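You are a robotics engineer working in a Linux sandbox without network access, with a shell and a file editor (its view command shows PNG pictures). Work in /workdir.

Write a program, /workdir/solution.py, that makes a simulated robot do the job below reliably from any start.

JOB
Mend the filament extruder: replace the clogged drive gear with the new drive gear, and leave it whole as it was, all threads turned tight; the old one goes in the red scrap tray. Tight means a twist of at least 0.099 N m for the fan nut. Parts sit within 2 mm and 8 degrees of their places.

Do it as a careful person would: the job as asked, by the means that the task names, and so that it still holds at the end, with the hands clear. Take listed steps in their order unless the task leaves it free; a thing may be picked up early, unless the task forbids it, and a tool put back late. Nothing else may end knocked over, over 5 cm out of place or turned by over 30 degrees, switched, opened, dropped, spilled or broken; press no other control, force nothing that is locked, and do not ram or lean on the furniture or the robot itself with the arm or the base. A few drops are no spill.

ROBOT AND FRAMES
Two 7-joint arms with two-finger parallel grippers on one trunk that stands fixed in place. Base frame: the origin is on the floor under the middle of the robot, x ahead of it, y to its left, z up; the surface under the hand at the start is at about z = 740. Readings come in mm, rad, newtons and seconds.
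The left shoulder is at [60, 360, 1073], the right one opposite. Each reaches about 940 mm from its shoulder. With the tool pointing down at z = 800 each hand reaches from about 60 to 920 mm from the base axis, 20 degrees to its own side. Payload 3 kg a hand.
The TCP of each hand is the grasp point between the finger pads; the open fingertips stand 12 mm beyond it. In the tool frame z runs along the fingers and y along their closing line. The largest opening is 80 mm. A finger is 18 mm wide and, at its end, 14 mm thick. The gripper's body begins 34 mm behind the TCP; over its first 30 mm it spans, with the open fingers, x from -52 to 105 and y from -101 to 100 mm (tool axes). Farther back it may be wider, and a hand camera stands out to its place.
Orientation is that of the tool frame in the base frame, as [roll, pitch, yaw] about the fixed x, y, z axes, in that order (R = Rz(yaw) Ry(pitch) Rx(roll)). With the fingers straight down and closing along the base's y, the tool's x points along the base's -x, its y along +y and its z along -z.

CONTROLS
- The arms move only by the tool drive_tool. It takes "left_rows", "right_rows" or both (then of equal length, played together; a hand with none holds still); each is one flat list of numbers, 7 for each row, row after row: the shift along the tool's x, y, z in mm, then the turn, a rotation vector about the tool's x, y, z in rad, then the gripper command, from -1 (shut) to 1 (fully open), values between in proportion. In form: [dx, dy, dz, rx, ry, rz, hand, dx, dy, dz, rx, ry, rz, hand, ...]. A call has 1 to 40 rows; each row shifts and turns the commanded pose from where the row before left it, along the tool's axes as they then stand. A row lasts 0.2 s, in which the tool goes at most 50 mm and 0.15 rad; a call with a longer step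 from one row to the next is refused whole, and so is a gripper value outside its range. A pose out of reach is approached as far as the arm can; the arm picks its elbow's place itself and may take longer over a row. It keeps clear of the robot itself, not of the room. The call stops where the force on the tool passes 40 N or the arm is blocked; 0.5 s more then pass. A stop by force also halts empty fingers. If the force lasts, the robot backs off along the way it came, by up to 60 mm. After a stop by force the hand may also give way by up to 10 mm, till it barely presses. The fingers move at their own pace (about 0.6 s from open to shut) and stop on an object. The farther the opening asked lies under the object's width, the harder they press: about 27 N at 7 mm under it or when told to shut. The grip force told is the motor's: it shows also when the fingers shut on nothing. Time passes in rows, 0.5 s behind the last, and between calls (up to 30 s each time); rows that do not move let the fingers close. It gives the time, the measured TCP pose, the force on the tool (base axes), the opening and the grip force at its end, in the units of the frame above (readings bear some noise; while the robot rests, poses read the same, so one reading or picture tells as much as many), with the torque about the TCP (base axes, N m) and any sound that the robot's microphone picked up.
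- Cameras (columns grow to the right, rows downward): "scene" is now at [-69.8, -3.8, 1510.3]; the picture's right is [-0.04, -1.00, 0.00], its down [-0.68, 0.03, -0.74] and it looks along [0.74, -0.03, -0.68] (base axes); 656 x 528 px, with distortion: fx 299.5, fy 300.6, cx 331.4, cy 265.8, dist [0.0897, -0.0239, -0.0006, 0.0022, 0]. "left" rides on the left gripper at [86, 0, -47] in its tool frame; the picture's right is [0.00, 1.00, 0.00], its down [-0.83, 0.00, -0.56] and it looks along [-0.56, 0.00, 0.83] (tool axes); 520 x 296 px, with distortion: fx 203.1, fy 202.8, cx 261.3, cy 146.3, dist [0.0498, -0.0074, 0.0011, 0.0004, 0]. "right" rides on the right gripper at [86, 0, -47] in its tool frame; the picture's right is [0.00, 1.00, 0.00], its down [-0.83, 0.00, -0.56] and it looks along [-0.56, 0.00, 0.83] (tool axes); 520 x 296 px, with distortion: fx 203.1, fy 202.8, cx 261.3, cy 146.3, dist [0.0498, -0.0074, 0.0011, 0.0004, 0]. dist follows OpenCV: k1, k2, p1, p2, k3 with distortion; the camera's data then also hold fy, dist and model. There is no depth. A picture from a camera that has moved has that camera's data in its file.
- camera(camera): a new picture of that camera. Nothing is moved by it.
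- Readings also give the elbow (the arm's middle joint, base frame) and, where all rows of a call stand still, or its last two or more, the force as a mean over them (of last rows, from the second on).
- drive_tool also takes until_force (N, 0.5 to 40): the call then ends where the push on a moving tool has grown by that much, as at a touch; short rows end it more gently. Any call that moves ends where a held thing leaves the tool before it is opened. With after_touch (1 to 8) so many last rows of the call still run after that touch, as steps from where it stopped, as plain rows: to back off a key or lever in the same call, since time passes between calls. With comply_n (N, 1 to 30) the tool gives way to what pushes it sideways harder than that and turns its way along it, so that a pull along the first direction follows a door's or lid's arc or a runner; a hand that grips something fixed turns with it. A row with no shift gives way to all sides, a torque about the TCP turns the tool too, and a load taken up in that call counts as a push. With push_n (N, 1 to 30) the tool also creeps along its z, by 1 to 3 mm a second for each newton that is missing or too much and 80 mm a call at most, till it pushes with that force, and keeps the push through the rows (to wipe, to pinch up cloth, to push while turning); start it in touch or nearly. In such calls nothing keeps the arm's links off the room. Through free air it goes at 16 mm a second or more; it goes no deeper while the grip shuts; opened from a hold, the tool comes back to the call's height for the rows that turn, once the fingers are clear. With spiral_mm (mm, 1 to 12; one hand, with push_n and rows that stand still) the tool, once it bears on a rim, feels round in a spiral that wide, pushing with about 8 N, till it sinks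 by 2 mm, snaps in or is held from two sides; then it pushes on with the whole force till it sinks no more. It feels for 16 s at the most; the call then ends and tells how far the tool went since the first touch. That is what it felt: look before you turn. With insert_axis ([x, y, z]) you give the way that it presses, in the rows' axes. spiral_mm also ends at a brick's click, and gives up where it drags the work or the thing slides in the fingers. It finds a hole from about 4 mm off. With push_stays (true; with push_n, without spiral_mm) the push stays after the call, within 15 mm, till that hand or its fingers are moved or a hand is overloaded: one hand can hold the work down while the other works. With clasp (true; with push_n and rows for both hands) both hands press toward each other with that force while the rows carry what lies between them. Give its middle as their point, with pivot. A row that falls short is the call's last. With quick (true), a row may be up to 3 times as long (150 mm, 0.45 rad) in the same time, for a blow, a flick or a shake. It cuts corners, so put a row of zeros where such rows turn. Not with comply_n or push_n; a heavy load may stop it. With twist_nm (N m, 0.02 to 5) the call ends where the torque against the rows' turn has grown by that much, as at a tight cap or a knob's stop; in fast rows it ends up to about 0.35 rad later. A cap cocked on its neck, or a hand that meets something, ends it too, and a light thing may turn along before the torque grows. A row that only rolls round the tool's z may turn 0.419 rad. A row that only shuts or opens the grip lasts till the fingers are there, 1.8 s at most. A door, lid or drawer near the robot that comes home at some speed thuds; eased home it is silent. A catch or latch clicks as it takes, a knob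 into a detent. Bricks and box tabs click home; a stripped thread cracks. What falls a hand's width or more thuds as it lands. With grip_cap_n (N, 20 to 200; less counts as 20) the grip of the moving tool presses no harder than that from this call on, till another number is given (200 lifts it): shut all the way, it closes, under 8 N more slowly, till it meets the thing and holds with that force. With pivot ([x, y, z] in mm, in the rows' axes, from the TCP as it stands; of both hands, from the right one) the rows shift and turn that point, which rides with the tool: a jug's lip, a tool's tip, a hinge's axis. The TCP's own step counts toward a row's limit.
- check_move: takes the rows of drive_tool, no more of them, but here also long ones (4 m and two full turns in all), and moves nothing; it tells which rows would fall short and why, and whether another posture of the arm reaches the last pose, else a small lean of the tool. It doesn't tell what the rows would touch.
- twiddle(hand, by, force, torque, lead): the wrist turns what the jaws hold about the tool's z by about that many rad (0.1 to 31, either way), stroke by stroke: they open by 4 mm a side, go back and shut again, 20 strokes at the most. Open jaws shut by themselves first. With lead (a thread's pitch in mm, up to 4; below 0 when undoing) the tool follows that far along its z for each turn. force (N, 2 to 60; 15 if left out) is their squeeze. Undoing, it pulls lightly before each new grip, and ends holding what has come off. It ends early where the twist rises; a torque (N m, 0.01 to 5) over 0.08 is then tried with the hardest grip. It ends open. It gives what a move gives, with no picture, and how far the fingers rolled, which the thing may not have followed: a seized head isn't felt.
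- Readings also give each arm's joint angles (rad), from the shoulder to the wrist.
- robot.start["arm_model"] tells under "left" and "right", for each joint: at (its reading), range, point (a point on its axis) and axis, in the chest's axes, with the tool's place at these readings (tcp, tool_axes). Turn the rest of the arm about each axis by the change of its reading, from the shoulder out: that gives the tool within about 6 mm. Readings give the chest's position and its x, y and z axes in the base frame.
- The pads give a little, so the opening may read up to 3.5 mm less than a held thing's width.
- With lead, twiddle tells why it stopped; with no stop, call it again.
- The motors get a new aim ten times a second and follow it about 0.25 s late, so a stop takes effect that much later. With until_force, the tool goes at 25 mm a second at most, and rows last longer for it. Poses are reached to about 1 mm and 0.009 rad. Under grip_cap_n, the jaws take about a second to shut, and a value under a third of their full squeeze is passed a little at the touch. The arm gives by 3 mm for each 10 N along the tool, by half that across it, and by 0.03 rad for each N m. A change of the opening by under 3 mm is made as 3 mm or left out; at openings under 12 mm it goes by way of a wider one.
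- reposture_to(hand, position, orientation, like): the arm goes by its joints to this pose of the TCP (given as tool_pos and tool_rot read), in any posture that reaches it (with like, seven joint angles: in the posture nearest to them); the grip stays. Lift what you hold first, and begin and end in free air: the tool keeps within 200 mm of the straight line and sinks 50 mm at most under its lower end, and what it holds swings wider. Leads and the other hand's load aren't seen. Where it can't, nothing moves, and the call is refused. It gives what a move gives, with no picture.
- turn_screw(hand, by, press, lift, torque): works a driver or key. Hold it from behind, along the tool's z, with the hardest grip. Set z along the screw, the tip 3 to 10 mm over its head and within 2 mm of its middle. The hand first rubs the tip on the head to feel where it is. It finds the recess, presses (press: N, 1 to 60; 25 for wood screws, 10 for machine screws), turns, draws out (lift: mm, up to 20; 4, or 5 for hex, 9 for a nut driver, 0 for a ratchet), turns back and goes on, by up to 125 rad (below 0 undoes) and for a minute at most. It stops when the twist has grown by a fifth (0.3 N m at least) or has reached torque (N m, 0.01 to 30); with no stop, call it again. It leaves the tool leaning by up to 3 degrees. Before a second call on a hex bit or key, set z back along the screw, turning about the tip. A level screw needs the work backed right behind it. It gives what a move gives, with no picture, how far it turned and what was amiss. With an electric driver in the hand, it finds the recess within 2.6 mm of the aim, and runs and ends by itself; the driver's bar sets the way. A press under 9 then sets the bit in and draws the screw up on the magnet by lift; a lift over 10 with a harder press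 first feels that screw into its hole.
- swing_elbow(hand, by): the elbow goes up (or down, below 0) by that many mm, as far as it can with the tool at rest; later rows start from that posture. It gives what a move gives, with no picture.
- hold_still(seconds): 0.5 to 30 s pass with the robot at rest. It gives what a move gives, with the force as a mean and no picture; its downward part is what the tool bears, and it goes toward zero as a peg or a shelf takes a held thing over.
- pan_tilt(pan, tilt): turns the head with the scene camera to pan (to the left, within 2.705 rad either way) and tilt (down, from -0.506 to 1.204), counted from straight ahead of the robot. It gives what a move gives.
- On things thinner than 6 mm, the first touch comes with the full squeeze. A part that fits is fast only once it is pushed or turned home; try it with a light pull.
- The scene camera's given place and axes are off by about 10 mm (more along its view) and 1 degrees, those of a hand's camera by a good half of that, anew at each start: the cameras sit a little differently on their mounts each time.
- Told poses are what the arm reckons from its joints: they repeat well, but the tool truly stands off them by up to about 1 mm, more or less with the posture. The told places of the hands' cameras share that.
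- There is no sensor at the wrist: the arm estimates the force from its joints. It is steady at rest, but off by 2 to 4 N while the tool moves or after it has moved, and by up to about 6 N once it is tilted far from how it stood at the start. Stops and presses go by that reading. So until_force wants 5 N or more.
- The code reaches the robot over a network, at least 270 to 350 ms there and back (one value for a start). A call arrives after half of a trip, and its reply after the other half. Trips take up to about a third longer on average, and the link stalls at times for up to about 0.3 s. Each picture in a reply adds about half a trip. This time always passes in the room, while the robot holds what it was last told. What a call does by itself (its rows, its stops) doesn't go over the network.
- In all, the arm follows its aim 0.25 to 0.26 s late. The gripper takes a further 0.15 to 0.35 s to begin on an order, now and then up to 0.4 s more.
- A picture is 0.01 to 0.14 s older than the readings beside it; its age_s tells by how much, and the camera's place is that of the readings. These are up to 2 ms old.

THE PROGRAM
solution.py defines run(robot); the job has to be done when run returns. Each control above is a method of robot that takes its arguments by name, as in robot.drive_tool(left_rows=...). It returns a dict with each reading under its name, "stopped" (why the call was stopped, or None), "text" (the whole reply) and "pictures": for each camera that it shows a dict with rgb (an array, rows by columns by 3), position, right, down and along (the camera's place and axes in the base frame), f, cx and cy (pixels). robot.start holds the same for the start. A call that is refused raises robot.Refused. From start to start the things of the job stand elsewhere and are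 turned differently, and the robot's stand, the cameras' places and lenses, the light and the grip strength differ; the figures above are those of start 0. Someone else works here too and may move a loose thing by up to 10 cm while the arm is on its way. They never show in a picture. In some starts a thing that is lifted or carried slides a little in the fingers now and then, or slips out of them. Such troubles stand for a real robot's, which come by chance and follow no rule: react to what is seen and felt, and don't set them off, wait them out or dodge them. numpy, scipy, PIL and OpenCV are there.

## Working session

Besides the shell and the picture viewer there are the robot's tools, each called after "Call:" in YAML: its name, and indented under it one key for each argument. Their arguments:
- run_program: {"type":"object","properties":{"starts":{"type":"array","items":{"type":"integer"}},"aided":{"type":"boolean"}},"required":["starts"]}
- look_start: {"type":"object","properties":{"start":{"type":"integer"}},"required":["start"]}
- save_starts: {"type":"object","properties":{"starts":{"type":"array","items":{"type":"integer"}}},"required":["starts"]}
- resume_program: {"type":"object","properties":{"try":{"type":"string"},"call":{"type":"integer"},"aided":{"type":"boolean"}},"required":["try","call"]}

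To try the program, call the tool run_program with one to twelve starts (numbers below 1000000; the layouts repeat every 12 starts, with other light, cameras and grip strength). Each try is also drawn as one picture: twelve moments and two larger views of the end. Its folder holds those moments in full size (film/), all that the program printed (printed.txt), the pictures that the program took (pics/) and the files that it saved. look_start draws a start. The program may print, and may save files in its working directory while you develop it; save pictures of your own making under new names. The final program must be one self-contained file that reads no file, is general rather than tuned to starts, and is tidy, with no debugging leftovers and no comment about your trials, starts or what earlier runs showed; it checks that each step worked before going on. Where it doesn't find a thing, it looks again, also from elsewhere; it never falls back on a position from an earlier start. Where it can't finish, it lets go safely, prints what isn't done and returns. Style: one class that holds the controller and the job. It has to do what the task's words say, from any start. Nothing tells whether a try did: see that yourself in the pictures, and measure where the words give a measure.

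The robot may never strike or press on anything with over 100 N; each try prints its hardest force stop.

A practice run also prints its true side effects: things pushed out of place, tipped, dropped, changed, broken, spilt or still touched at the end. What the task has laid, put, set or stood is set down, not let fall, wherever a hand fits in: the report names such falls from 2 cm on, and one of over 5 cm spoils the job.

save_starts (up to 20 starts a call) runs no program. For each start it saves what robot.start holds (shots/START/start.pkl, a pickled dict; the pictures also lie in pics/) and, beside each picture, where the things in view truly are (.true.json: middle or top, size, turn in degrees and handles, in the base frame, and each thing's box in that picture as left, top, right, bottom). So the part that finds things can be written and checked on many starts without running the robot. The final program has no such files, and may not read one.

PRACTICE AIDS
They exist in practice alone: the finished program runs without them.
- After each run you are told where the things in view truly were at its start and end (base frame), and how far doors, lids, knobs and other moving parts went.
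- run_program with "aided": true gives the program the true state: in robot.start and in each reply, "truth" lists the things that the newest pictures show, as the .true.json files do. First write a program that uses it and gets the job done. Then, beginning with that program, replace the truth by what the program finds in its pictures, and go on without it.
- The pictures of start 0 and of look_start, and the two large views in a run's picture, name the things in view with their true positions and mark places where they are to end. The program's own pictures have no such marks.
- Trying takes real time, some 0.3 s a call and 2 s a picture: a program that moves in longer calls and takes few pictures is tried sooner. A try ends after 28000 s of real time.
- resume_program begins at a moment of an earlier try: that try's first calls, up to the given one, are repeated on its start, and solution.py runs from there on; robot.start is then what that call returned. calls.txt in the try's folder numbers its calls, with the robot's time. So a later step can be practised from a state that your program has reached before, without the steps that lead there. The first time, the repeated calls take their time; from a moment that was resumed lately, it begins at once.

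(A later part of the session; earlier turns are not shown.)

View /workdir/start0/pics/000_scene.png

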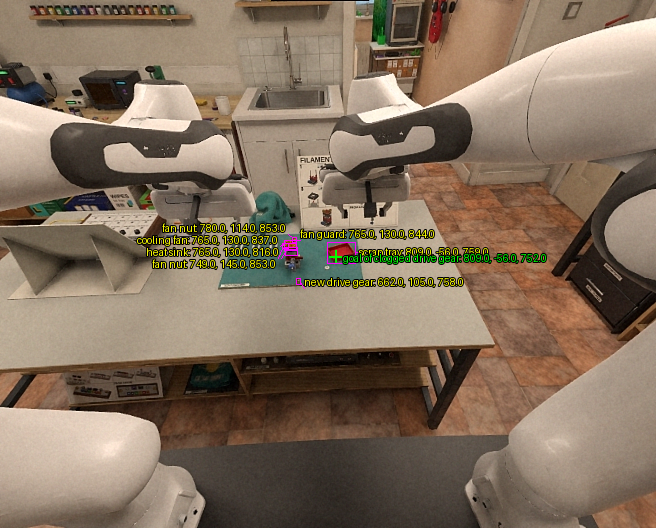

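```bash
cd /workdir; ls shots shots/0 shots/0/pics runs/006_start7 runs/008_start7 runs/004_start0; cat dev/exp6.py | head -120
```

```text
runs/004_start0:
calls.txt
film
film.png
pics
printed.txt
solution.py
v0.pkl
v1.pkl
v2.pkl
v3.pkl
v4.pkl
v5.pkl
v6.pkl
v7.pkl
v8.pkl
w0.pkl
w1.pkl
w2.pkl
w3.pkl

runs/006_start7:
calls.txt
fan_at.pkl
fan_down.pkl
fan_gone.pkl
fan_grip.pkl
fan_held.pkl
fan_over.pkl
fan_rel.pkl
film
film.png
g0.pkl
g1.pkl
g2.pkl
g3.pkl
g4.pkl
g5.pkl
g6.pkl
g7.pkl
guard_at.pkl
guard_down.pkl
guard_gone.pkl
guard_grip.pkl
guard_held.pkl
guard_over.pkl
guard_rel.pkl
h0.pkl
h1.pkl
h2.pkl
heat_at.pkl
heat_down.pkl
heat_grip.pkl
heat_held.pkl
heat_over.pkl
heat_rel.pkl
log.txt
nutA_down.pkl
nutA_held.pkl
nutA_off.pkl
nutA_over.pkl
nutA_rel.pkl
nutB_down.pkl
nutB_held.pkl
nutB_off.pkl
nutB_over.pkl
nutB_rel.pkl
pics
printed.txt
s0.pkl
s1.pkl
solution.py
spaA_at.pkl
spaA_down.pkl
spaA_grip.pkl
spaA_held.pkl
spaA_over.pkl
spaA_rel.pkl
spaB_at.pkl
spaB_down.pkl
spaB_grip.pkl
spaB_held.pkl
spaB_over.pkl
spaB_rel.pkl
v0.pkl
v1.pkl
v3.pkl
v4.pkl
v6.pkl

runs/008_start7:
calls.txt
clog_at.pkl
clog_down.pkl
clog_held.pkl
clog_lift.pkl
clog_pre.pkl
clog_tray.pkl
cool_at.pkl
cool_done.pkl
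cool_fail.pkl
cool_lift.pkl
cool_over.pkl
cool_pre.pkl
cool_tip.pkl
film
film.png
guard_at.pkl
guard_done.pkl
guard_fail.pkl
guard_lift.pkl
guard_over.pkl
guard_pre.pkl
guard_tip.pkl
heat_at.pkl
heat_done.pkl
heat_fail.pkl
heat_lift.pkl
heat_over.pkl
heat_pre.pkl
heat_tip.pkl
log.txt
new _at.pkl
new _fail.pkl
new _lift.pkl
new _pre.pkl
new_done.pkl
new_down.pkl
new_in.pkl
new_over.pkl
nutA_at.pkl
nutA_lift.pkl
nutA_pre.pkl
nut_over.pkl
nylonA_at.pkl
nylonA_done.pkl
nylonA_fail.pkl
nylonA_lift.pkl
nylonA_over.pkl
nylonA_pre.pkl
nylonA_tip.pkl
nylonB_at.pkl
nylonB_done.pkl
nylonB_lift.pkl
nylonB_over.pkl
nylonB_pre.pkl
nylonB_tip.pkl
pics
printed.txt
solution.py

shots:
0
1
10
11
2
3
4
5
6
7
8
9

shots/0:
pics
start.pkl

shots/0/pics:
000_left.json
000_left.png
000_left.true.json
000_right.json
000_right.png
000_right.true.json
000_scene.json
000_scene.png
000_scene.true.json
def run(robot):
    b=Base(robot)
    C=np.array([714.3,29.5,0])
    A=C+[-15.5,15.5,0]; B=C+[15.5,-15.5,0]
    def fix(tag='fix'):
        p,R=b.cmd[b.h]; b.cmd[b.h]=b.pose(); b.to(p,R).wait().go(tag)
    def zz(): return b.pose()[0][2]
    def trial(name,P,z0,z1,offs,R):
        for o in offs:
            o=np.array([*o,0.])
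            b.to(P+o+Z(z0),R,step=8).wait().go(name+' above %s'%o)
            r=b.to(P+o+Z(z1),step=1.5).wait().go(name+' in %s'%o,until_force=7)
            print('   RESULT',name,o,'short by',round(zz()-z1,1),r['stopped'])
            b.to(b.cmd[b.h][0]*[1,1,0]+Z(z0),step=4).go('out')
            if r['stopped']: b.shot(name+'_fail'); b.tr(name[:4]); break
    def pick(name,P,z,w,yaw=0.):
        b.to(b.cmd[b.h][0]*[1,1,0]+Z(885),step=40).to(P+Z(885),down(yaw),w=w).to(P+Z(z+30),step=40).wait().go(name+' pre'); b.shot(name+'_pre')
        b.to(P+Z(z),step=10).wait().go(name+' at'); b.shot(name+'_at')
        b.hand(0).go('grip'); b.up(30,step=15).wait().go('lift'); b.shot(name+'_lift'); b.tr(name[:4])
        b.to(P+Z(885),step=40)
    G=down(-0.785)
    b.to(C+Z(880),down(0),w=20).to(C+Z(880),G).wait().go('above')
    b.to(C+Z(830),step=12).to(C+Z(817.3),step=4).wait().go('at')
    b.hand(0).go('grip'); b.up(12,step=3).to(C+Z(880),step=10).wait().go('lift'); b.shot('clog_held'); b.tr('clog')
    Q=C+[-90,-60,0]
    b.to(Q+Z(880),down(0)).to(Q+Z(785),step=40).to(Q+Z(777),step=3).wait().go('relay'); b.hand(24).up(30).wait().go(); b.shot('clog_down'); b.tr('clog')
    b.to(Q+Z(900),step=45).to(C+[-50,250,900]).go()
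    b.h='right'
    N=np.array([673.5,-184,0]); pick('new ',N,777,24,0.)
    Q2=C+[-90,-105,0]
    b.to(Q2+Z(885)).to(Q2+Z(785),step=40).to(Q2+Z(777),step=3).wait().go('relay'); b.hand(24).up(30).wait().go(); b.shot('new_down'); b.tr('new')
    pick('clog',Q,774,24,0.)
    T=np.array([775,-160,0]); b.to(T+Z(885)).to(T+Z(790),step=40).to(T+Z(778.5),step=3).wait().go('tray'); b.hand(24).up(40).wait().go(); b.shot('clog_tray'); b.tr('clog','tray')
    b.to(T+Z(900),step=45).to([450,-330,1000]).go(); b.h='left'
    pick('new ',Q2,777.3,24,0.)
    b.to(C+Z(885),G).wait().go(); b.shot('new_over')
    trial('new ',C,842,828,[(0,0),(.7,-.7),(1.1,-1.1),(1.5,-1.5)],G)
    b.to(C+Z(842),step=8).wait().to(C+Z(819),step=3).go('home',until_force=8); b.shot('new_in'); b.tr('new')
    b.to(C+Z(816),step=1).wait().go('press',until_force=10); b.tr('new'); b.hand(20).go(); b.to(C+Z(880),step=12).go(); b.to(R=down(0),w=52).wait().go(); b.shot('new_done'); b.tr('new')
    def put(name,P,bottom,zs,w,offs,R=down()):
        b.to(P+Z(885),R).wait().go(); b.shot(name+'_over')
        trial(name,P,857+bottom,847+bottom,offs,R)
        b.to(P+Z(857+bottom),step=8).wait().go(); b.shot(name+'_tip')
        b.to(P+Z(zs+bottom+3),step=3).go('slide',until_force=8); b.to(P+Z(zs+bottom-2),step=1.5).wait().go('seat',until_force=8)
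        b.hand(w).go('rel'); b.to(P+Z(885),step=12).wait().go(); b.shot(name+'_done'); b.tr(name[:4])
    pick('heat',np.array([744.4,260.2,0]),762,52); put('heat',C,14,811,52,[(0,0),(1,0),(1.5,0),(2,0)])
    pick('nylonA',np.array([689.7,220.2,0]),761.3,24); put('nylonA',A,13.3,822,24,[(0,0),(1,0),(1.5,0),(2,0)])
    pick('nylonB',np.array([689.8,265.6,0]),761.3,24); put('nylonB',B,13.3,822,24,[(0,0),(0,1),(0,1.5),(0,2)])
    pick('cool',np.array([743.6,194.9,0]),761.3,52); put('cool',C,13.3,832,52,[(0,0),(1,0),(1.5,0),(2,0)])
    pick('guard',np.array([745.3,129.2,0]),761.0,52,-1.5708); put('guard',C,13.0,842,52,[(0,0),(1,0),(1.5,0),(2,0)],down(-1.5708))
    pick('nutA',np.array([643.7,159.5,0]),762,26)
    b.to(A+Z(885),down(0)).roll(1.4).wait().go('nut over'); b.shot('nut_over'); b.tr('nut')
```

```bash
cd /workdir; rm -f /tmp/a.png; python -c "
import cv2,numpy as np
rows=[]
for s in (0,2,4,6,9,11):
    rows.append(np.hstack([cv2.imread(f'shots/{s}/pics/000_{c}.png') for c in ('left','right')]))
im=np.vstack(rows[:6])
cv2.imwrite('/tmp/a.png',np.hstack([np.vstack(rows[:3]),np.vstack(rows[3:])]))
"; cat shots/0/pics/000_left.true.json | head -c 3000; cat runs/006_start7/log.txt | head -60
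```

```text
{"time_s": 0.0, "things": [{"name": "new drive gear", "centre": [662.0, 105.0, 758.0], "size": [12.0, 12.0, 21.0], "yaw": -27.0, "tilt": 0, "foot_top_z": [748.0, 769.0], "box": [193, 133, 200, 142]}, {"name": "heat sink", "centre": [765.0, 130.0, 816.0], "size": [40.0, 40.0, 11.0], "yaw": -90.0, "tilt": 0, "foot_top_z": [811.0, 822.0], "box": [197, 181, 219, 197]}, {"name": "cooling fan", "centre": [765.0, 130.0, 837.0], "size": [40.0, 40.0, 10.0], "yaw": -90.0, "tilt": 0, "foot_top_z": [832.0, 842.0], "box": [195, 187, 217, 203]}, {"name": "fan guard", "centre": [765.0, 130.0, 844.0], "size": [40.0, 40.0, 5.0], "yaw": -90.0, "tilt": 0, "foot_top_z": [842.0, 847.0], "box": [195, 191, 216, 205]}, {"name": "fan nut", "centre": [780.0, 114.0, 853.0], "size": [16.0, 16.0, 13.0], "yaw": -90.0, "tilt": 0, "foot_top_z": [847.0, 860.0], "box": [194, 203, 202, 211]}, {"name": "fan nut", "centre": [749.0, 145.0, 853.0], "size": [16.0, 16.0, 13.0], "yaw": -90.0, "tilt": 0, "foot_top_z": [847.0, 860.0], "box": [206, 192, 215, 201]}, {"name": "red scrap tray", "top": [809.0, -56.0, 752.0], "size": [82.0, 62.0], "yaw": 110.0}, {"name": "scrap tray", "centre": [809.0, -56.0, 759.0], "size": [90.0, 70.0, 22.0], "yaw": 110.0, "tilt": 0, "foot_top_z": [748.0, 770.0], "box": [117, 169, 168, 202]}]} t 1.5 p [449.7, -330.0, 1049.9] e [-0.3  0.  -0.1] [2. 0. 0.] F [0.6, 1.1, 0.0] T [-0.17, 0.08, 0.01] gap 79.9 gf 0.0 q7 0.082
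v0 t 3.8 p [624.3, 29.5, 999.9] e [-0.5 -0.3 -0.1] [ 0. -0. -2.] F [1.1, 2.6, -1.2] T [-0.31, 0.04, -0.03] gap 79.9 gf 0.0 q7 0.597
v1 t 5.9 p [684.7, 30.2, 899.3] e [-0.1  0.4 -0.7] [ 0. -0. -2.] F [2.3, 1.9, 1.7] T [-0.03, 0.08, 0.07] gap 79.9 gf 0.1 q7 0.572
v3 t 9.0 p [652.2, 34.1, 900.0] e [-0.1 -0.2  0. ] [2. 3. 4.] F [1.6, 1.4, -0.4] T [-0.06, -0.07, 0.04] gap 79.9 gf 0.1 q7 1.517
v4 t 13.5 p [651.8, 25.2, 900.0] e [-0.5 -0.1  0. ] [ 3. -2.  1.] F [0.6, 2.8, 0.2] T [-0.13, -0.17, -0.04] gap 40.1 gf 0.0 q7 -0.319
v6 t 16.6 p [723.3, 48.1, 889.9] e [ 0.2  0.1 -0.1] [0. 1. 3.] F [0.9, 1.6, 1.0] T [-0.09, 0.0, -0.03] gap 25.9 gf 0.0 q7 -1.346
at t 19.9 p [699.3, 45.5, 861.5] e [0.  0.2 0.5] [-0.  0.  3.] F [1.7, 2.2, 1.1] T [-0.3, 0.13, 0.05] gap 25.9 gf 0.1 q7 -3.163
stroke0 t 24.2 p [699.5, 45.2, 861.8] e [ 0.2 -0.1  0.2] [ 3. -2.  7.] F [1.0, -0.2, 1.3] T [0.14, -0.13, 0.04] gap 15.1 gf 25.5 q7 1.805
stroke1 t 32.0 p [699.4, 45.4, 861.7] e [ 0.1  0.1 -0.5] [-0. -2. -0.] F [0.8, 1.0, 1.1] T [0.21, -0.19, 0.13] gap 15.1 gf 26.4 q7 1.806
stroke2 t 39.8 p [699.4, 45.4, 861.7] e [ 0.1  0.1 -1.1] [-1. -4.  5.] F [0.6, 1.9, 2.6] T [-0.09, -0.14, 0.05] gap 15.1 gf 25.8 q7 1.808
stroke3 t 47.8 p [699.3, 45.4, 861.5] e [ 0.   0.1 -1.9] [ 2. -2.  5.] F [0.9, 0.8, 1.6] T [-0.13, 0.01, 0.1] gap 15.1 gf 25.7 q7 1.808
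stroke4 t 55.8 p [699.3, 45.1, 861.8] e [ 0.  -0.2 -2.2] [ 1. -4.  3.] F [-0.4, 3.0, 2.9] T [-0.19, -0.18, 0.17] gap 14.9 gf 25.9 q7 1.812
pull t 57.1 p [699.3, 45.1, 861.9] e [ 0.  -0.2 -5.1] [ 2. -2. -2.] F [1.4, 2.0, -4.0] T [-0.2, -0.18, 0.16] gap 14.9 gf 26.1 q7 1.808
   resync
dz 0.10000000000002274 df -6.9
stroke5 t 65.5 p [699.3, 45.3, 862.0] e [0.  0.2 2.5] [-0.  0.  8.] F [-0.5, 4.1, 3.7] T [-0.42, -0.04, 0.13] gap 14.9 gf 26.0 q7 1.819
pull t 66.7 p [699.3, 45.3, 862.0] e [ 0.   0.2 -0.5] [0. 1. 2.] F [1.3, 2.6, -3.4] T [-0.44, -0.05, 0.13] gap 14.9 gf 26.0 q7 1.815
dz 0.0 df -7.1
stroke6 t 74.9 p [699.2, 45.2, 861.5] e [-0.1  0.1  1.4] [-2.  1.  6.] F [-0.2, 1.2, -0.1] T [-0.18, -0.28, 0.22] gap 14.9 gf 26.3 q7 1.808
pull t 76.2 p [699.1, 45.2, 861.5] e [-0.2  0.1 -1.6] [-1.  4.  2.] F [1.5, 0.4, -7.1] T [-0.21, -0.31, 0.23] gap 14.9 gf 26.1 q7 1.805
dz 0.0 df -7.0
stroke7 t 84.4 p [699.5, 45.3, 861.4] e [0.2 0.2 0.7] [-5.  1.  7.] F [0.6, 1.3, 0.6] T [-0.12, -0.32, -0.05] gap 15.1 gf 26.0 q7 1.812
pull t 85.6 p [699.6, 45.4, 864.2] e [0.3 0.3 0.5] [-5.  1.  4.] F [-0.6, 1.2, 0.3] T [-0.12, -0.43, -0.05] gap 15.1 gf 26.0 q7 1.81
dz 2.800000000000068 df -0.3
lift t 87.4 p [699.1, 45.2, 874.1] e [-0.2  0.1  0.4] [-5.  1.  4.] F [2.0, 0.7, 1.3] T [-0.2, -0.16, 0.03] gap 15.1 gf 25.9 q7 1.81
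   T fan nut [730.0, 14.0, 853.0] -90.0 0 [847.0, 860.0]
   T fan nut [699.0, 45.0, 870.0] -136.0 0 [864.0, 877.0]
lifted t 89.1 p [699.1, 45.4, 900.8] e [-0.2  0.3  0.8] [-5.  1.  4.] F [1.3, 0.9, 1.7] T [0.01, -0.16, 0.04] gap 15.4 gf 26.0 q7 1.813
over t 93.4 p [645.0, 159.5, 769.7] e [ 0.2 -0.3  1.7] [-4. -0.  7.] F [1.3, 1.3, 4.3] T [-0.15, -0.13, 0.09] gap 14.9 gf 27.0 q7 0.396
touch t 95.5 p [645.1, 159.6, 767.6] e [ 0.3 -0.2  6.6] [-4. -1.  7.] F [-0.9, 2.7, 14.5] T [-0.14, 0.06, 0.08] gap 14.9 gf 25.9 q7 0.396
   resync
rel t 97.3 p [645.1, 159.8, 767.5] e [ 0.   0.2 -0.1] [-0.  4.  0.] F [1.5, 1.5, 1.1] T [-0.15, -0.06, 0.07] gap 25.9 gf 0.2 q7 0.396
 t 99.2 p [644.4, 159.9, 791.7] e [-0.7  0.3 -5.9] [-0.  4.  0.] F [1.4, 1.9, 0.8] T [-0.09, -0.04, 0.08] gap 25.9 gf 0.1 q7 0.393
   resync
   T fan nut [730.0, 14.0, 853.0] -90.0 0 [847.0, 860.0]
   T fan nut [644.0, 160.0, 754.0] 147.0 0 [748.0, 761.0]
at t 105.9 p [729.1, 13.4, 859.7] e [-1.2 -0.9 -1.3] [ 1.  2. -2.] F [0.8, 2.5, 2.1] T [-0.26, -0.04, 0.17] gap 25.9 gf 0.0 q7 -3.234
stroke0 t 110.3 p [729.8, 13.7, 860.6] e [-0.5 -0.6 -1. ] [-0. -2. -0.] F [1.3, 1.8, 0.3] T [0.02, 0.06, 0.01] gap 15.4 gf 26.0 q7 1.801
stroke1 t 118.3 p [729.6, 13.4, 860.6] e [-0.7 -0.9 -1.6] [-0. -2. -3.] F [1.7, 0.8, 1.0] T [-0.12, 0.04, 0.03] gap 15.4 gf 25.7 q7 1.798
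stroke2 t 126.4 p [729.5, 13.5, 861.0] e [-0.8 -0.8 -1.8] [ 0.  2. -0.] F [0.4, 1.2, 2.9] T [-0.18, -0.2, 0.06] gap 15.4 gf 26.4 q7 1.799
stroke3 t 134.2 p [729.4, 13.1, 861.1] e [-0.9 -1.2 -2.3] [-1.  1. -2.] F [-1.4, 1.6, 2.9] T [-0.21, -0.22, -0.05] gap 15.1 gf 25.7 q7 1.796
stroke4 t 142.0 p [729.3, 12.8, 860.6] e [-1.  -1.5 -3.4] [-1.  2. -2.] F [1.2, -0.6, 1.0] T [-0.2, -0.11, 0.04] gap 14.9 gf 26.2 q7 1.806
pull t 143.2 p [729.2, 13.0, 860.6] e [-1.1 -1.3 -6.4] [-1.  2. -4.] F [2.5, -1.6, -2.3] T [-0.24, -0.16, -0.02] gap 14.9 gf 25.9 q7 1.805
   resync
dz 0.0 df -3.3
stroke5 t 151.4 p [729.3, 13.0, 860.9] e [0.1 0.  2.7] [ 3. -2.  6.] F [-0.3, 1.5, 2.9] T [-0.13, 0.08, 0.04] gap 14.9 gf 26.2 q7 1.808
pull t 152.7 p [729.2, 13.0, 860.9] e [ 0.   0.  -0.3] [ 3. -2.  1.] F [0.7, 1.0, -3.9] T [-0.16, 0.04, 0.05] gap 14.9 gf 25.7 q7 1.805
dz 0.0 df -6.8
stroke6 t 160.9 p [729.2, 13.5, 860.5] e [0.  0.5 1.7] [ 1. -0.  2.] F [-1.0, 0.2, 1.4] T [0.08, -0.19, 0.21] gap 14.9 gf 26.8 q7 1.801
pull t 162.1 p [729.2, 13.6, 860.5] e [ 0.   0.6 -1.3] [ 1. -0. -1.] F [0.4, -0.3, -5.6] T [0.03, -0.22, 0.22] gap 14.9 gf 26.3 q7 1.798
dz 0.0 df -7.0
stroke7 t 170.3 p [729.4, 13.9, 860.4] e [0.2 0.9 1. ] [-2. -5.  0.] F [1.8, 2.1, 0.7] T [-0.24, 0.1, 0.28] gap 15.1 gf 26.0 q7 1.808
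pull t 171.6 p [729.4, 13.9, 863.3] e [0.2 0.9 0.9] [ 0. -5. -3.] F [2.2, 1.0, -1.2] T [-0.06, 0.11, 0.28] gap 15.1 gf 26.4 q7 1.805
dz 2.8999999999999773 df -1.9
lift t 173.4 p [729.3, 13.8, 872.9] e [0.1 0.8 0.5] [ 0. -5. -3.] F [0.7, 0.9, -1.3] T [-0.09, -0.08, 0.2] gap 15.1 gf 26.5 q7 1.806
   T fan nut [729.0, 14.0, 870.0] -137.0 0 [864.0, 877.0]
   T fan nut [643.0, 159.0, 754.0] 147.0 0 [748.0, 761.0]
lifted t 175.1 p [729.2, 13.9, 900.4] e [0.  0.9 0.4] [ 0. -5. -3.] F [1.8, 1.5, 0.8] T [-0.14, -0.02, 0.07] gap 15.1 gf 26.3 q7 1.808
over t 179.4 p [645.4, 205.6, 769.1] e [0.6 0.8 1.1] [ 4. -2.  6.] F [2.4, 0.5, 0.2] T [-0.13, 0.02, 0.06] gap 15.1 gf 26.1 q7 0.288
touch t 181.5 p [645.2, 205.6, 762.6] e [0.4 0.8 1.6] [4. 0. 6.] F [-0.4, 0.9, 1.0] T [0.01, -0.24, 0.0] gap 15.1 gf 26.3 q7 0.288
```

View /tmp/a.png

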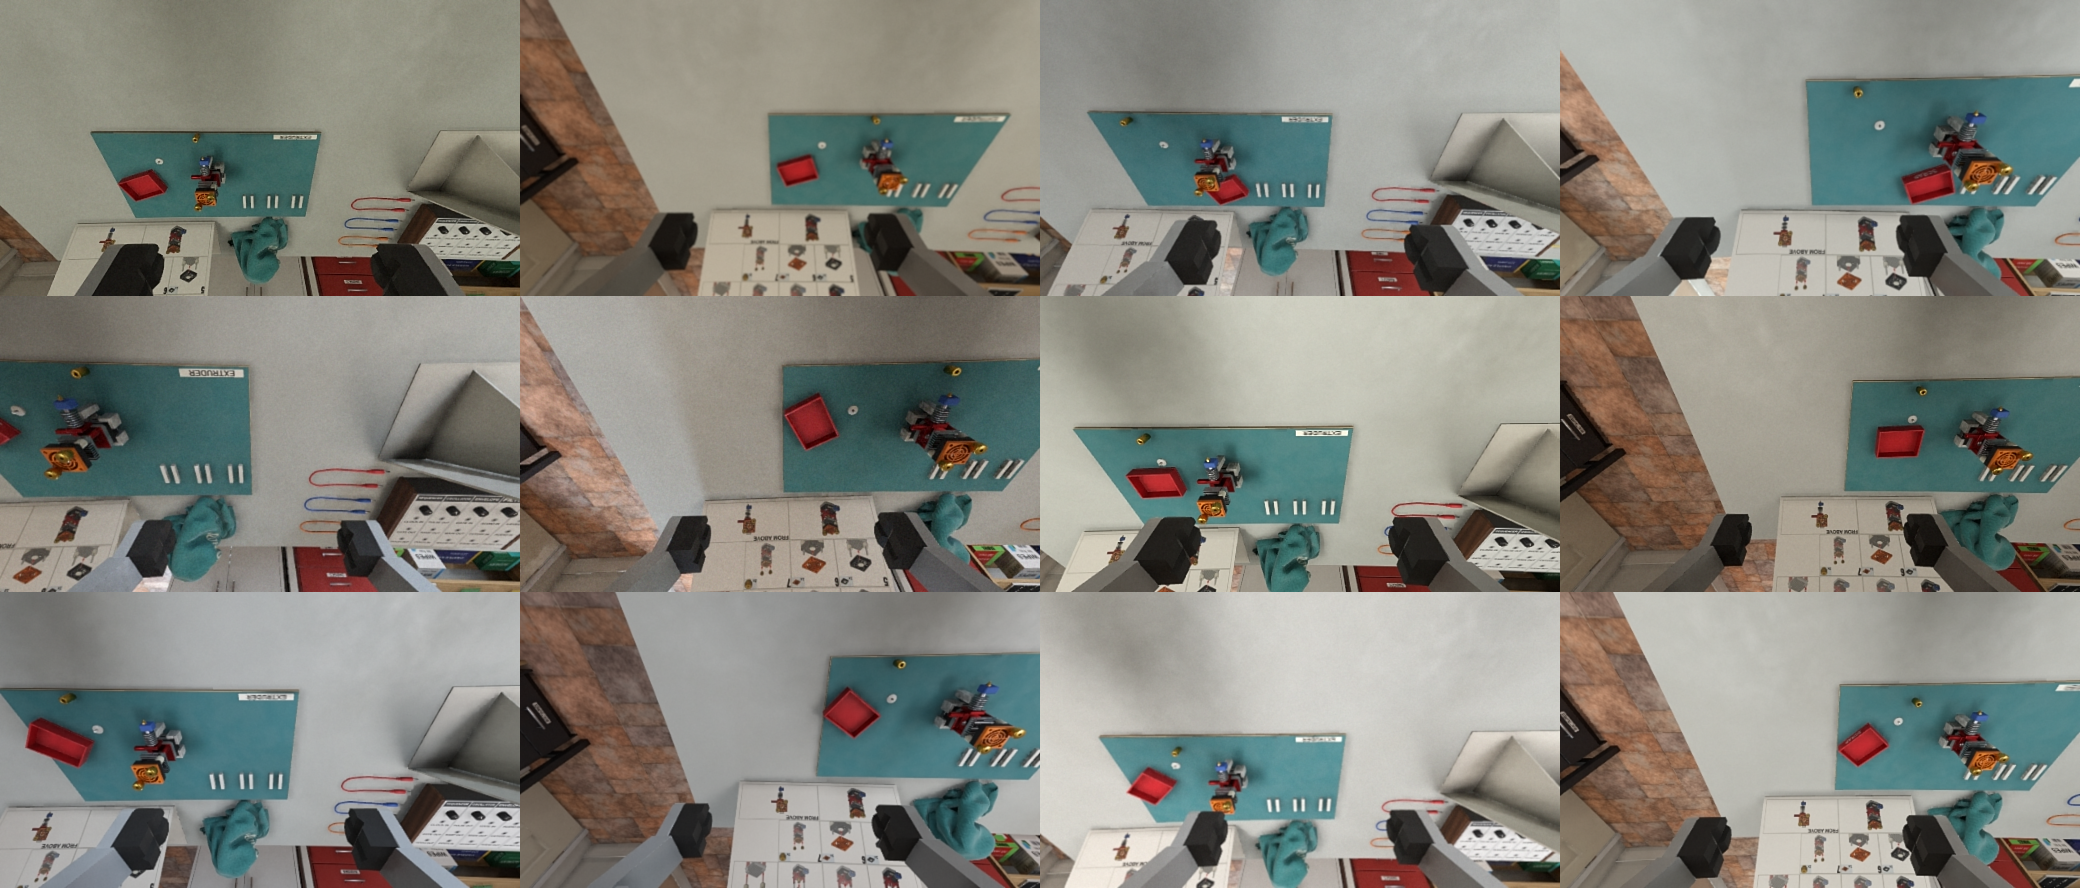

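```bash
cd /workdir; cat dev/exp8.py; cut -c1-210 runs/010_start7/log.txt | tail -42; cat dev/exp11.py; cut -c1-230 runs/013_start7/log.txt | tail -40
```

```text
def run(robot):
    b=Base(robot)
    C=np.array([714.2,29.4,0])
    A=C+[-15.5,15.5,0]; B=C+[15.5,-15.5,0]
    def look(n='x'): b.shot(n); b.tr('nut')
    def fix(tag='fix'):
        p,R=b.cmd[b.h]; b.cmd[b.h]=b.pose(); b.to(p,R).wait().go(tag)
    b.to(A+Z(890),down(0),w=25).roll(1.4).wait().go(); fix(); b.to(A+Z(864),step=10).wait().go('at')
    for i in range(6):
        b.hand(0).roll(-5.4,-0.6).go('stroke%d'%i); look('A%d'%i)
        b.hand(25).roll(5.4)
    b.hand(0).go('grip',grip_cap_n=20)
    for i in range(17):
        b.roll(-0.3).wait(2).go('step%d'%i); look()
    b.hand(25).go('open'); b.roll(5.1).go('back')
    b.up(30).go(); look('A_end')
step5 t 746.8 p [698.3, 44.6, 863.4] e [-0.4 -0.3  3. ] [ 2.  1. -2.] F [1.4, -2.4, 1.4] T [-0.25, -0.09, 0.37] gap 15.1 gf 18.4 q7 -0.272
   T fan nut [645.0, 206.0, 754.0] 144.0 0 [748.0, 761.0]
   T fan nut [698.0, 45.0, 853.0] -97.0 0 [847.0, 860.0]
step6 t 748.7 p [698.3, 44.6, 863.4] e [-0.4 -0.3  3. ] [-0.  0. -2.] F [-1.2, -2.3, -1.0] T [0.01, -0.1, 0.24] gap 15.1 gf 17.2 q7 -0.557
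   T fan nut [645.0, 206.0, 754.0] 144.0 0 [748.0, 761.0]
   T fan nut [698.0, 45.0, 853.0] -114.0 0 [847.0, 860.0]
step7 t 750.6 p [698.2, 44.8, 863.5] e [-0.5 -0.1  3.1] [-3.  0.  1.] F [-1.1, -0.3, -0.8] T [-0.19, -0.08, 0.15] gap 14.9 gf 17.0 q7 -0.829
   T fan nut [645.0, 206.0, 754.0] 144.0 0 [748.0, 761.0]
   T fan nut [698.0, 45.0, 853.0] -127.0 0 [847.0, 860.0]
step8 t 752.5 p [698.3, 44.9, 863.5] e [-0.4  0.   3.1] [-0.  2.  0.] F [0.7, 1.4, 0.8] T [-0.21, 0.14, 0.2] gap 15.4 gf 17.6 q7 -1.114
   T fan nut [645.0, 206.0, 754.0] 144.0 0 [748.0, 761.0]
   T fan nut [698.0, 45.0, 853.0] -130.0 0 [847.0, 860.0]
step9 t 754.4 p [698.0, 44.7, 863.4] e [-0.7 -0.2  3. ] [3. 1. 3.] F [1.6, 2.4, 1.7] T [-0.36, -0.01, 0.13] gap 15.4 gf 17.6 q7 -1.379
   T fan nut [645.0, 206.0, 754.0] 144.0 0 [748.0, 761.0]
   T fan nut [698.0, 45.0, 853.0] -132.0 0 [847.0, 860.0]
step10 t 756.3 p [698.3, 45.1, 863.4] e [-0.4  0.2  3. ] [ 5. -1.  1.] F [0.9, 1.1, 2.0] T [-0.14, -0.21, 0.15] gap 14.9 gf 16.8 q7 -1.649
   T fan nut [645.0, 206.0, 754.0] 144.0 0 [748.0, 761.0]
   T fan nut [698.0, 45.0, 853.0] -133.0 0 [847.0, 860.0]
step11 t 758.2 p [698.4, 45.2, 863.4] e [-0.3  0.3  3. ] [-3.  4.  1.] F [0.3, 1.4, 1.5] T [-0.19, -0.13, 0.09] gap 15.4 gf 18.0 q7 -1.944
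   T fan nut [645.0, 206.0, 754.0] 144.0 0 [748.0, 761.0]
   T fan nut [698.0, 45.0, 853.0] -134.0 0 [847.0, 860.0]
step12 t 760.8 p [698.7, 45.1, 863.4] e [0.  0.2 3. ] [ 0.  3. -1.] F [0.6, 0.2, 1.9] T [-0.08, -0.12, -0.1] gap 15.4 gf 17.4 q7 -2.213
   T fan nut [645.0, 206.0, 754.0] 144.0 0 [748.0, 761.0]
   T fan nut [698.0, 45.0, 853.0] -134.0 0 [847.0, 860.0]
step13 t 762.7 p [698.9, 45.1, 863.9] e [0.2 0.2 3.5] [ 1. -2. -4.] F [3.3, 0.5, -0.1] T [-0.33, 0.01, 0.08] gap 14.9 gf 17.2 q7 -2.482
   T fan nut [645.0, 206.0, 754.0] 144.0 0 [748.0, 761.0]
   T fan nut [698.0, 45.0, 853.0] -135.0 0 [847.0, 860.0]
step14 t 764.6 p [699.1, 45.0, 864.4] e [0.4 0.1 4. ] [ 1.  5. -4.] F [-0.7, 0.6, 0.8] T [-0.26, -0.06, 0.09] gap 15.4 gf 17.6 q7 -2.766
   resync
   T fan nut [645.0, 206.0, 754.0] 144.0 0 [748.0, 761.0]
   T fan nut [698.0, 45.0, 853.0] -135.0 0 [847.0, 860.0]
step15 t 766.5 p [699.4, 45.0, 864.6] e [0.3 0.  0.2] [-3. -2.  0.] F [-0.8, -0.3, 0.7] T [-0.29, -0.21, 0.12] gap 15.1 gf 17.5 q7 -3.035
   T fan nut [645.0, 206.0, 754.0] 144.0 0 [748.0, 761.0]
   T fan nut [698.0, 45.0, 853.0] -135.0 0 [847.0, 860.0]
step16 t 769.2 p [698.4, 45.1, 864.6] e [-0.7  0.1  0.2] [-3. -4.  4.] F [0.5, 2.1, 1.8] T [-0.34, 0.12, 0.24] gap 15.1 gf 17.5 q7 -3.299
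   T fan nut [645.0, 206.0, 754.0] 144.0 0 [748.0, 761.0]
   T fan nut [698.0, 45.0, 853.0] -135.0 0 [847.0, 860.0]
open t 771.1 p [698.4, 45.1, 863.6] e [-0.7  0.1 -0.8] [-3. -4.  4.] F [0.2, 2.6, 1.2] T [-0.36, 0.09, 0.24] gap 25.2 gf 0.0 q7 -3.299
back t 774.5 p [698.6, 45.4, 864.2] e [-0.5  0.4 -0.2] [-4.  4. 12.] F [0.0, 2.2, 0.4] T [-0.33, -0.16, 0.03] gap 25.2 gf 0.0 q7 1.428
 t 775.8 p [698.8, 45.8, 893.9] e [-0.3  0.8 -0.5] [-4.  4.  4.] F [0.3, 2.0, -0.6] T [-0.27, 0.05, 0.13] gap 25.2 gf 0.0 q7 1.433
   T fan nut [645.0, 206.0, 754.0] 144.0 0 [748.0, 761.0]
   T fan nut [698.0, 45.0, 853.0] -135.0 0 [847.0, 860.0]
def run(robot):
    b=Base(robot)
    P=np.array([600,80,1000.])
    b.to(P,down(0),w=20).wait().go('left')
    b.h='right'
    def lookat(eye,target,name):
        # camera optical axis through target
        d=target-eye; d/=np.linalg.norm(d)
        yaw=np.arctan2(d[1],d[0]); el=np.arctan2(np.hypot(d[0],d[1]),-d[2])
        R=down(yaw,-(el-0.594)); p=eye-R@np.array([86,0,-47.])
        b.to(p,R,w=80).wait().go(name); b.shot(name)
    lookat(P+[0,-290,40],P+[0,0,50],'side')
    b.h='left'; b.roll(-1.5708).wait().go(); b.shot('sideb','right')
    b.roll(-1.5708).wait().go(); b.shot('sidec','right')
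    b.roll(-0.7854).wait().go(); b.shot('sided','right')
    b.roll(3.927).to(P+[0,-40,60]).wait().go(); b.shot('sidee','right')
    b.shot('scene','scene')
left t 2.0 p [599.8, 79.8, 999.6] e [-0.2 -0.2 -0.4] [ 0. -0. -2.] F [1.5, 2.4, 0.2] T [-0.21, 0.02, 0.09] gap 20.4 gf 0.1 q7 0.527
side t 5.7 p [599.6, -124.3, 1087.6] e [-0.4  0.2 -0.3] [ 1. -2.  1.] F [0.1, -1.5, 2.0] T [0.04, 0.11, 0.26] gap 79.9 gf 0.0 q7 -2.047
 t 8.0 p [600.2, 80.2, 999.3] e [ 0.2  0.2 -0.7] [ 2. -1. -2.] F [1.3, 3.0, 0.1] T [-0.38, -0.03, 0.08] gap 20.4 gf 0.1 q7 -1.007
 t 10.2 p [600.4, 80.3, 999.3] e [ 0.4  0.3 -0.7] [-1. -5. -3.] F [2.1, 1.9, -0.5] T [-0.15, 0.02, -0.07] gap 20.4 gf 0.1 q7 -2.532
 t 12.2 p [600.6, 79.6, 999.8] e [ 0.6 -0.4 -0.2] [ 3.  0. -4.] F [2.8, -0.3, -0.2] T [-0.04, 0.2, 0.19] gap 20.4 gf 0.0 q7 -3.288
 t 16.0 p [599.1, 39.5, 1059.9] e [-0.9 -0.5 -0.1] [ 2. -3. -1.] F [0.3, 1.2, 0.2] T [-0.13, -0.11, 0.06] gap 20.4 gf 0.1 q7 0.581
```

```bash
cd /workdir; grep -v '^ ' runs/006_start1/log.txt | cut -c1-170 | sed -n '36,62p'; tail -25 runs/009_start7/printed.txt | cut -c1-400
```

```text
stroke5 t 152.7 p [779.9, 13.7, 862.4] e [ 0.1 -0.2  2.2] [ 2. -0.  2.] F [-2.0, 0.5, 1.2] T [-0.21, 0.12, 0.1] gap 14.9 gf 44.0 q7 1.845
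pull t 154.0 p [779.8, 13.7, 862.4] e [ 0.  -0.2 -0.8] [ 2. -0. -2.] F [-0.8, -0.1, -4.6] T [-0.25, 0.07, 0.11] gap 14.9 gf 43.7 q7 1.841
dz 0.0 df -5.8
stroke6 t 162.5 p [779.7, 13.6, 862.5] e [-0.1 -0.3  1.7] [-1. -4.  0.] F [-1.1, 0.1, 2.1] T [-0.13, 0.01, 0.02] gap 15.1 gf 43.8 q7 1.848
pull t 163.7 p [779.8, 13.6, 864.1] e [ 0.  -0.3  0.3] [-2. -2. -2.] F [-0.5, 0.5, -0.2] T [-0.16, 0.06, 0.03] gap 15.1 gf 44.0 q7 1.845
dz 1.6000000000000227 df -2.3000000000000003
stroke7 t 172.0 p [780.1, 13.5, 861.6] e [ 0.3 -0.4  0.2] [-5. -0.  4.] F [-0.5, 0.9, 1.0] T [-0.11, 0.07, 0.06] gap 14.9 gf 44.2 q7 1.85
pull t 173.3 p [779.8, 13.8, 864.4] e [ 0.  -0.1 -0. ] [-5. -0.  4.] F [-1.7, -0.3, 0.9] T [-0.08, 0.0, -0.04] gap 14.9 gf 43.9 q7 1.85
dz 2.7999999999999545 df -0.09999999999999998
lift t 175.1 p [780.0, 13.6, 875.1] e [ 0.2 -0.3  0.7] [-5. -0.  4.] F [-0.5, 0.8, -0.6] T [-0.41, -0.09, 0.06] gap 14.9 gf 43.9 q7 1.85
lifted t 176.9 p [779.9, 13.8, 900.0] e [ 0.1 -0.1  0. ] [-5. -0.  4.] F [-1.1, -0.3, -1.6] T [-0.05, 0.0, 0.06] gap 14.9 gf 43.6 q7 1.85
over t 181.4 p [694.0, 204.5, 767.8] e [-0.8 -0.3 -0.2] [-2.  4.  8.] F [0.2, 0.1, 0.4] T [-0.14, 0.18, 0.01] gap 14.9 gf 44.0 q7 0.396
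touch t 183.6 p [693.9, 204.5, 761.2] e [-0.9 -0.3  0.2] [-2.  5.  9.] F [-0.5, 1.6, 0.6] T [-0.49, 0.15, -0.04] gap 14.9 gf 44.3 q7 0.396
rel t 184.8 p [693.9, 204.6, 761.3] e [-0.9 -0.2  0.3] [-2.  5. -1.] F [-0.4, 1.3, 0.9] T [-0.42, 0.15, 0.0] gap 25.9 gf 0.0 q7 0.389
s0 t 190.0 p [734.7, 29.1, 890.5] e [-0.1 -0.7  0.5] [-2.  2.  0.] F [0.4, -0.6, 0.1] T [-0.11, 0.2, -0.05] gap 51.8 gf 0.0 q7 0.565
s1 t 192.8 p [751.0, 44.2, 879.8] e [ 0.1  0.1 -0.2] [-0.  0.  5.] F [-1.9, -0.6, 0.3] T [-0.09, -0.03, 0.05] gap 51.8 gf 0.1 q7 -0.211
at t 195.9 p [764.8, 29.5, 854.7] e [ 0.  -0.3 -0.3] [-5.  2.  4.] F [-1.3, 0.4, 0.7] T [-0.18, 0.1, 0.06] gap 51.8 gf 0.1 q7 0.529
grip t 198.5 p [764.9, 29.6, 854.9] e [ 0.1 -0.2 -0.1] [-5.  2.  4.] F [-1.2, 0.6, 0.6] T [-0.19, 0.08, 0.04] gap 38.6 gf 44.2 q7 0.527
lifted t 201.4 p [764.7, 29.4, 900.4] e [-0.1 -0.4  0.4] [-5.  2.  4.] F [1.0, -0.4, -1.0] T [0.03, 0.16, -0.05] gap 38.6 gf 44.3 q7 0.524
over t 204.4 p [800.1, 125.9, 792.6] e [ 5.3 -3.9 25.6] [-109.  -15.  -15.] F [-7.2, 3.1, 37.5] T [-3.16, 0.32, -0.49] gap 38.6 gf 44.0 q7 0.332
touch t 206.4 p [803.6, 126.4, 792.3] e [3.5 0.5 6.7] [-24.   1.   6.] F [-1.8, 2.8, 4.5] T [-0.53, -0.02, -0.05] gap 38.6 gf 43.9 q7 0.319
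rel t 208.7 p [802.9, 126.4, 792.6] e [-0.7  0.   0.3] [-7. -2.  2.] F [-1.4, 0.8, -0.3] T [-0.19, -0.09, -0.02] gap 51.6 gf 0.1 q7 0.318
guard_gone t 213.2 p [733.6, 27.3, 887.4] e [-1.2 -2.5 -2.6] [16. -5.  4.] F [0.2, -0.7, -0.8] T [-0.01, 0.17, 0.07] gap 51.6 gf 0.2 q7 0.578
at t 215.6 p [764.2, 28.0, 841.8] e [-0.6 -1.8 -3.2] [16.  2.  2.] F [-1.6, -0.6, 1.2] T [-0.1, -0.08, -0.08] gap 51.6 gf 0.1 q7 0.539
grip t 217.8 p [763.8, 28.7, 842.0] e [-1.  -1.1 -3. ] [16.  2.  2.] F [-1.3, 0.7, 1.4] T [-0.22, 0.01, -0.06] gap 39.2 gf 43.9 q7 0.539
lifted t 220.8 p [763.9, 27.3, 897.2] e [-0.9 -2.5 -2.8] [16.  2.  2.] F [0.3, 0.3, -1.4] T [-0.03, 0.16, -0.15] gap 39.2 gf 43.9 q7 0.532
over t 223.9 p [793.7, 194.2, 766.8] e [-1.1 -0.6 -0.2] [16.  2.  2.] F [-1.4, 0.4, 0.4] T [-0.32, -0.02, 0.03] gap 39.2 gf 44.2 q7 0.34
```

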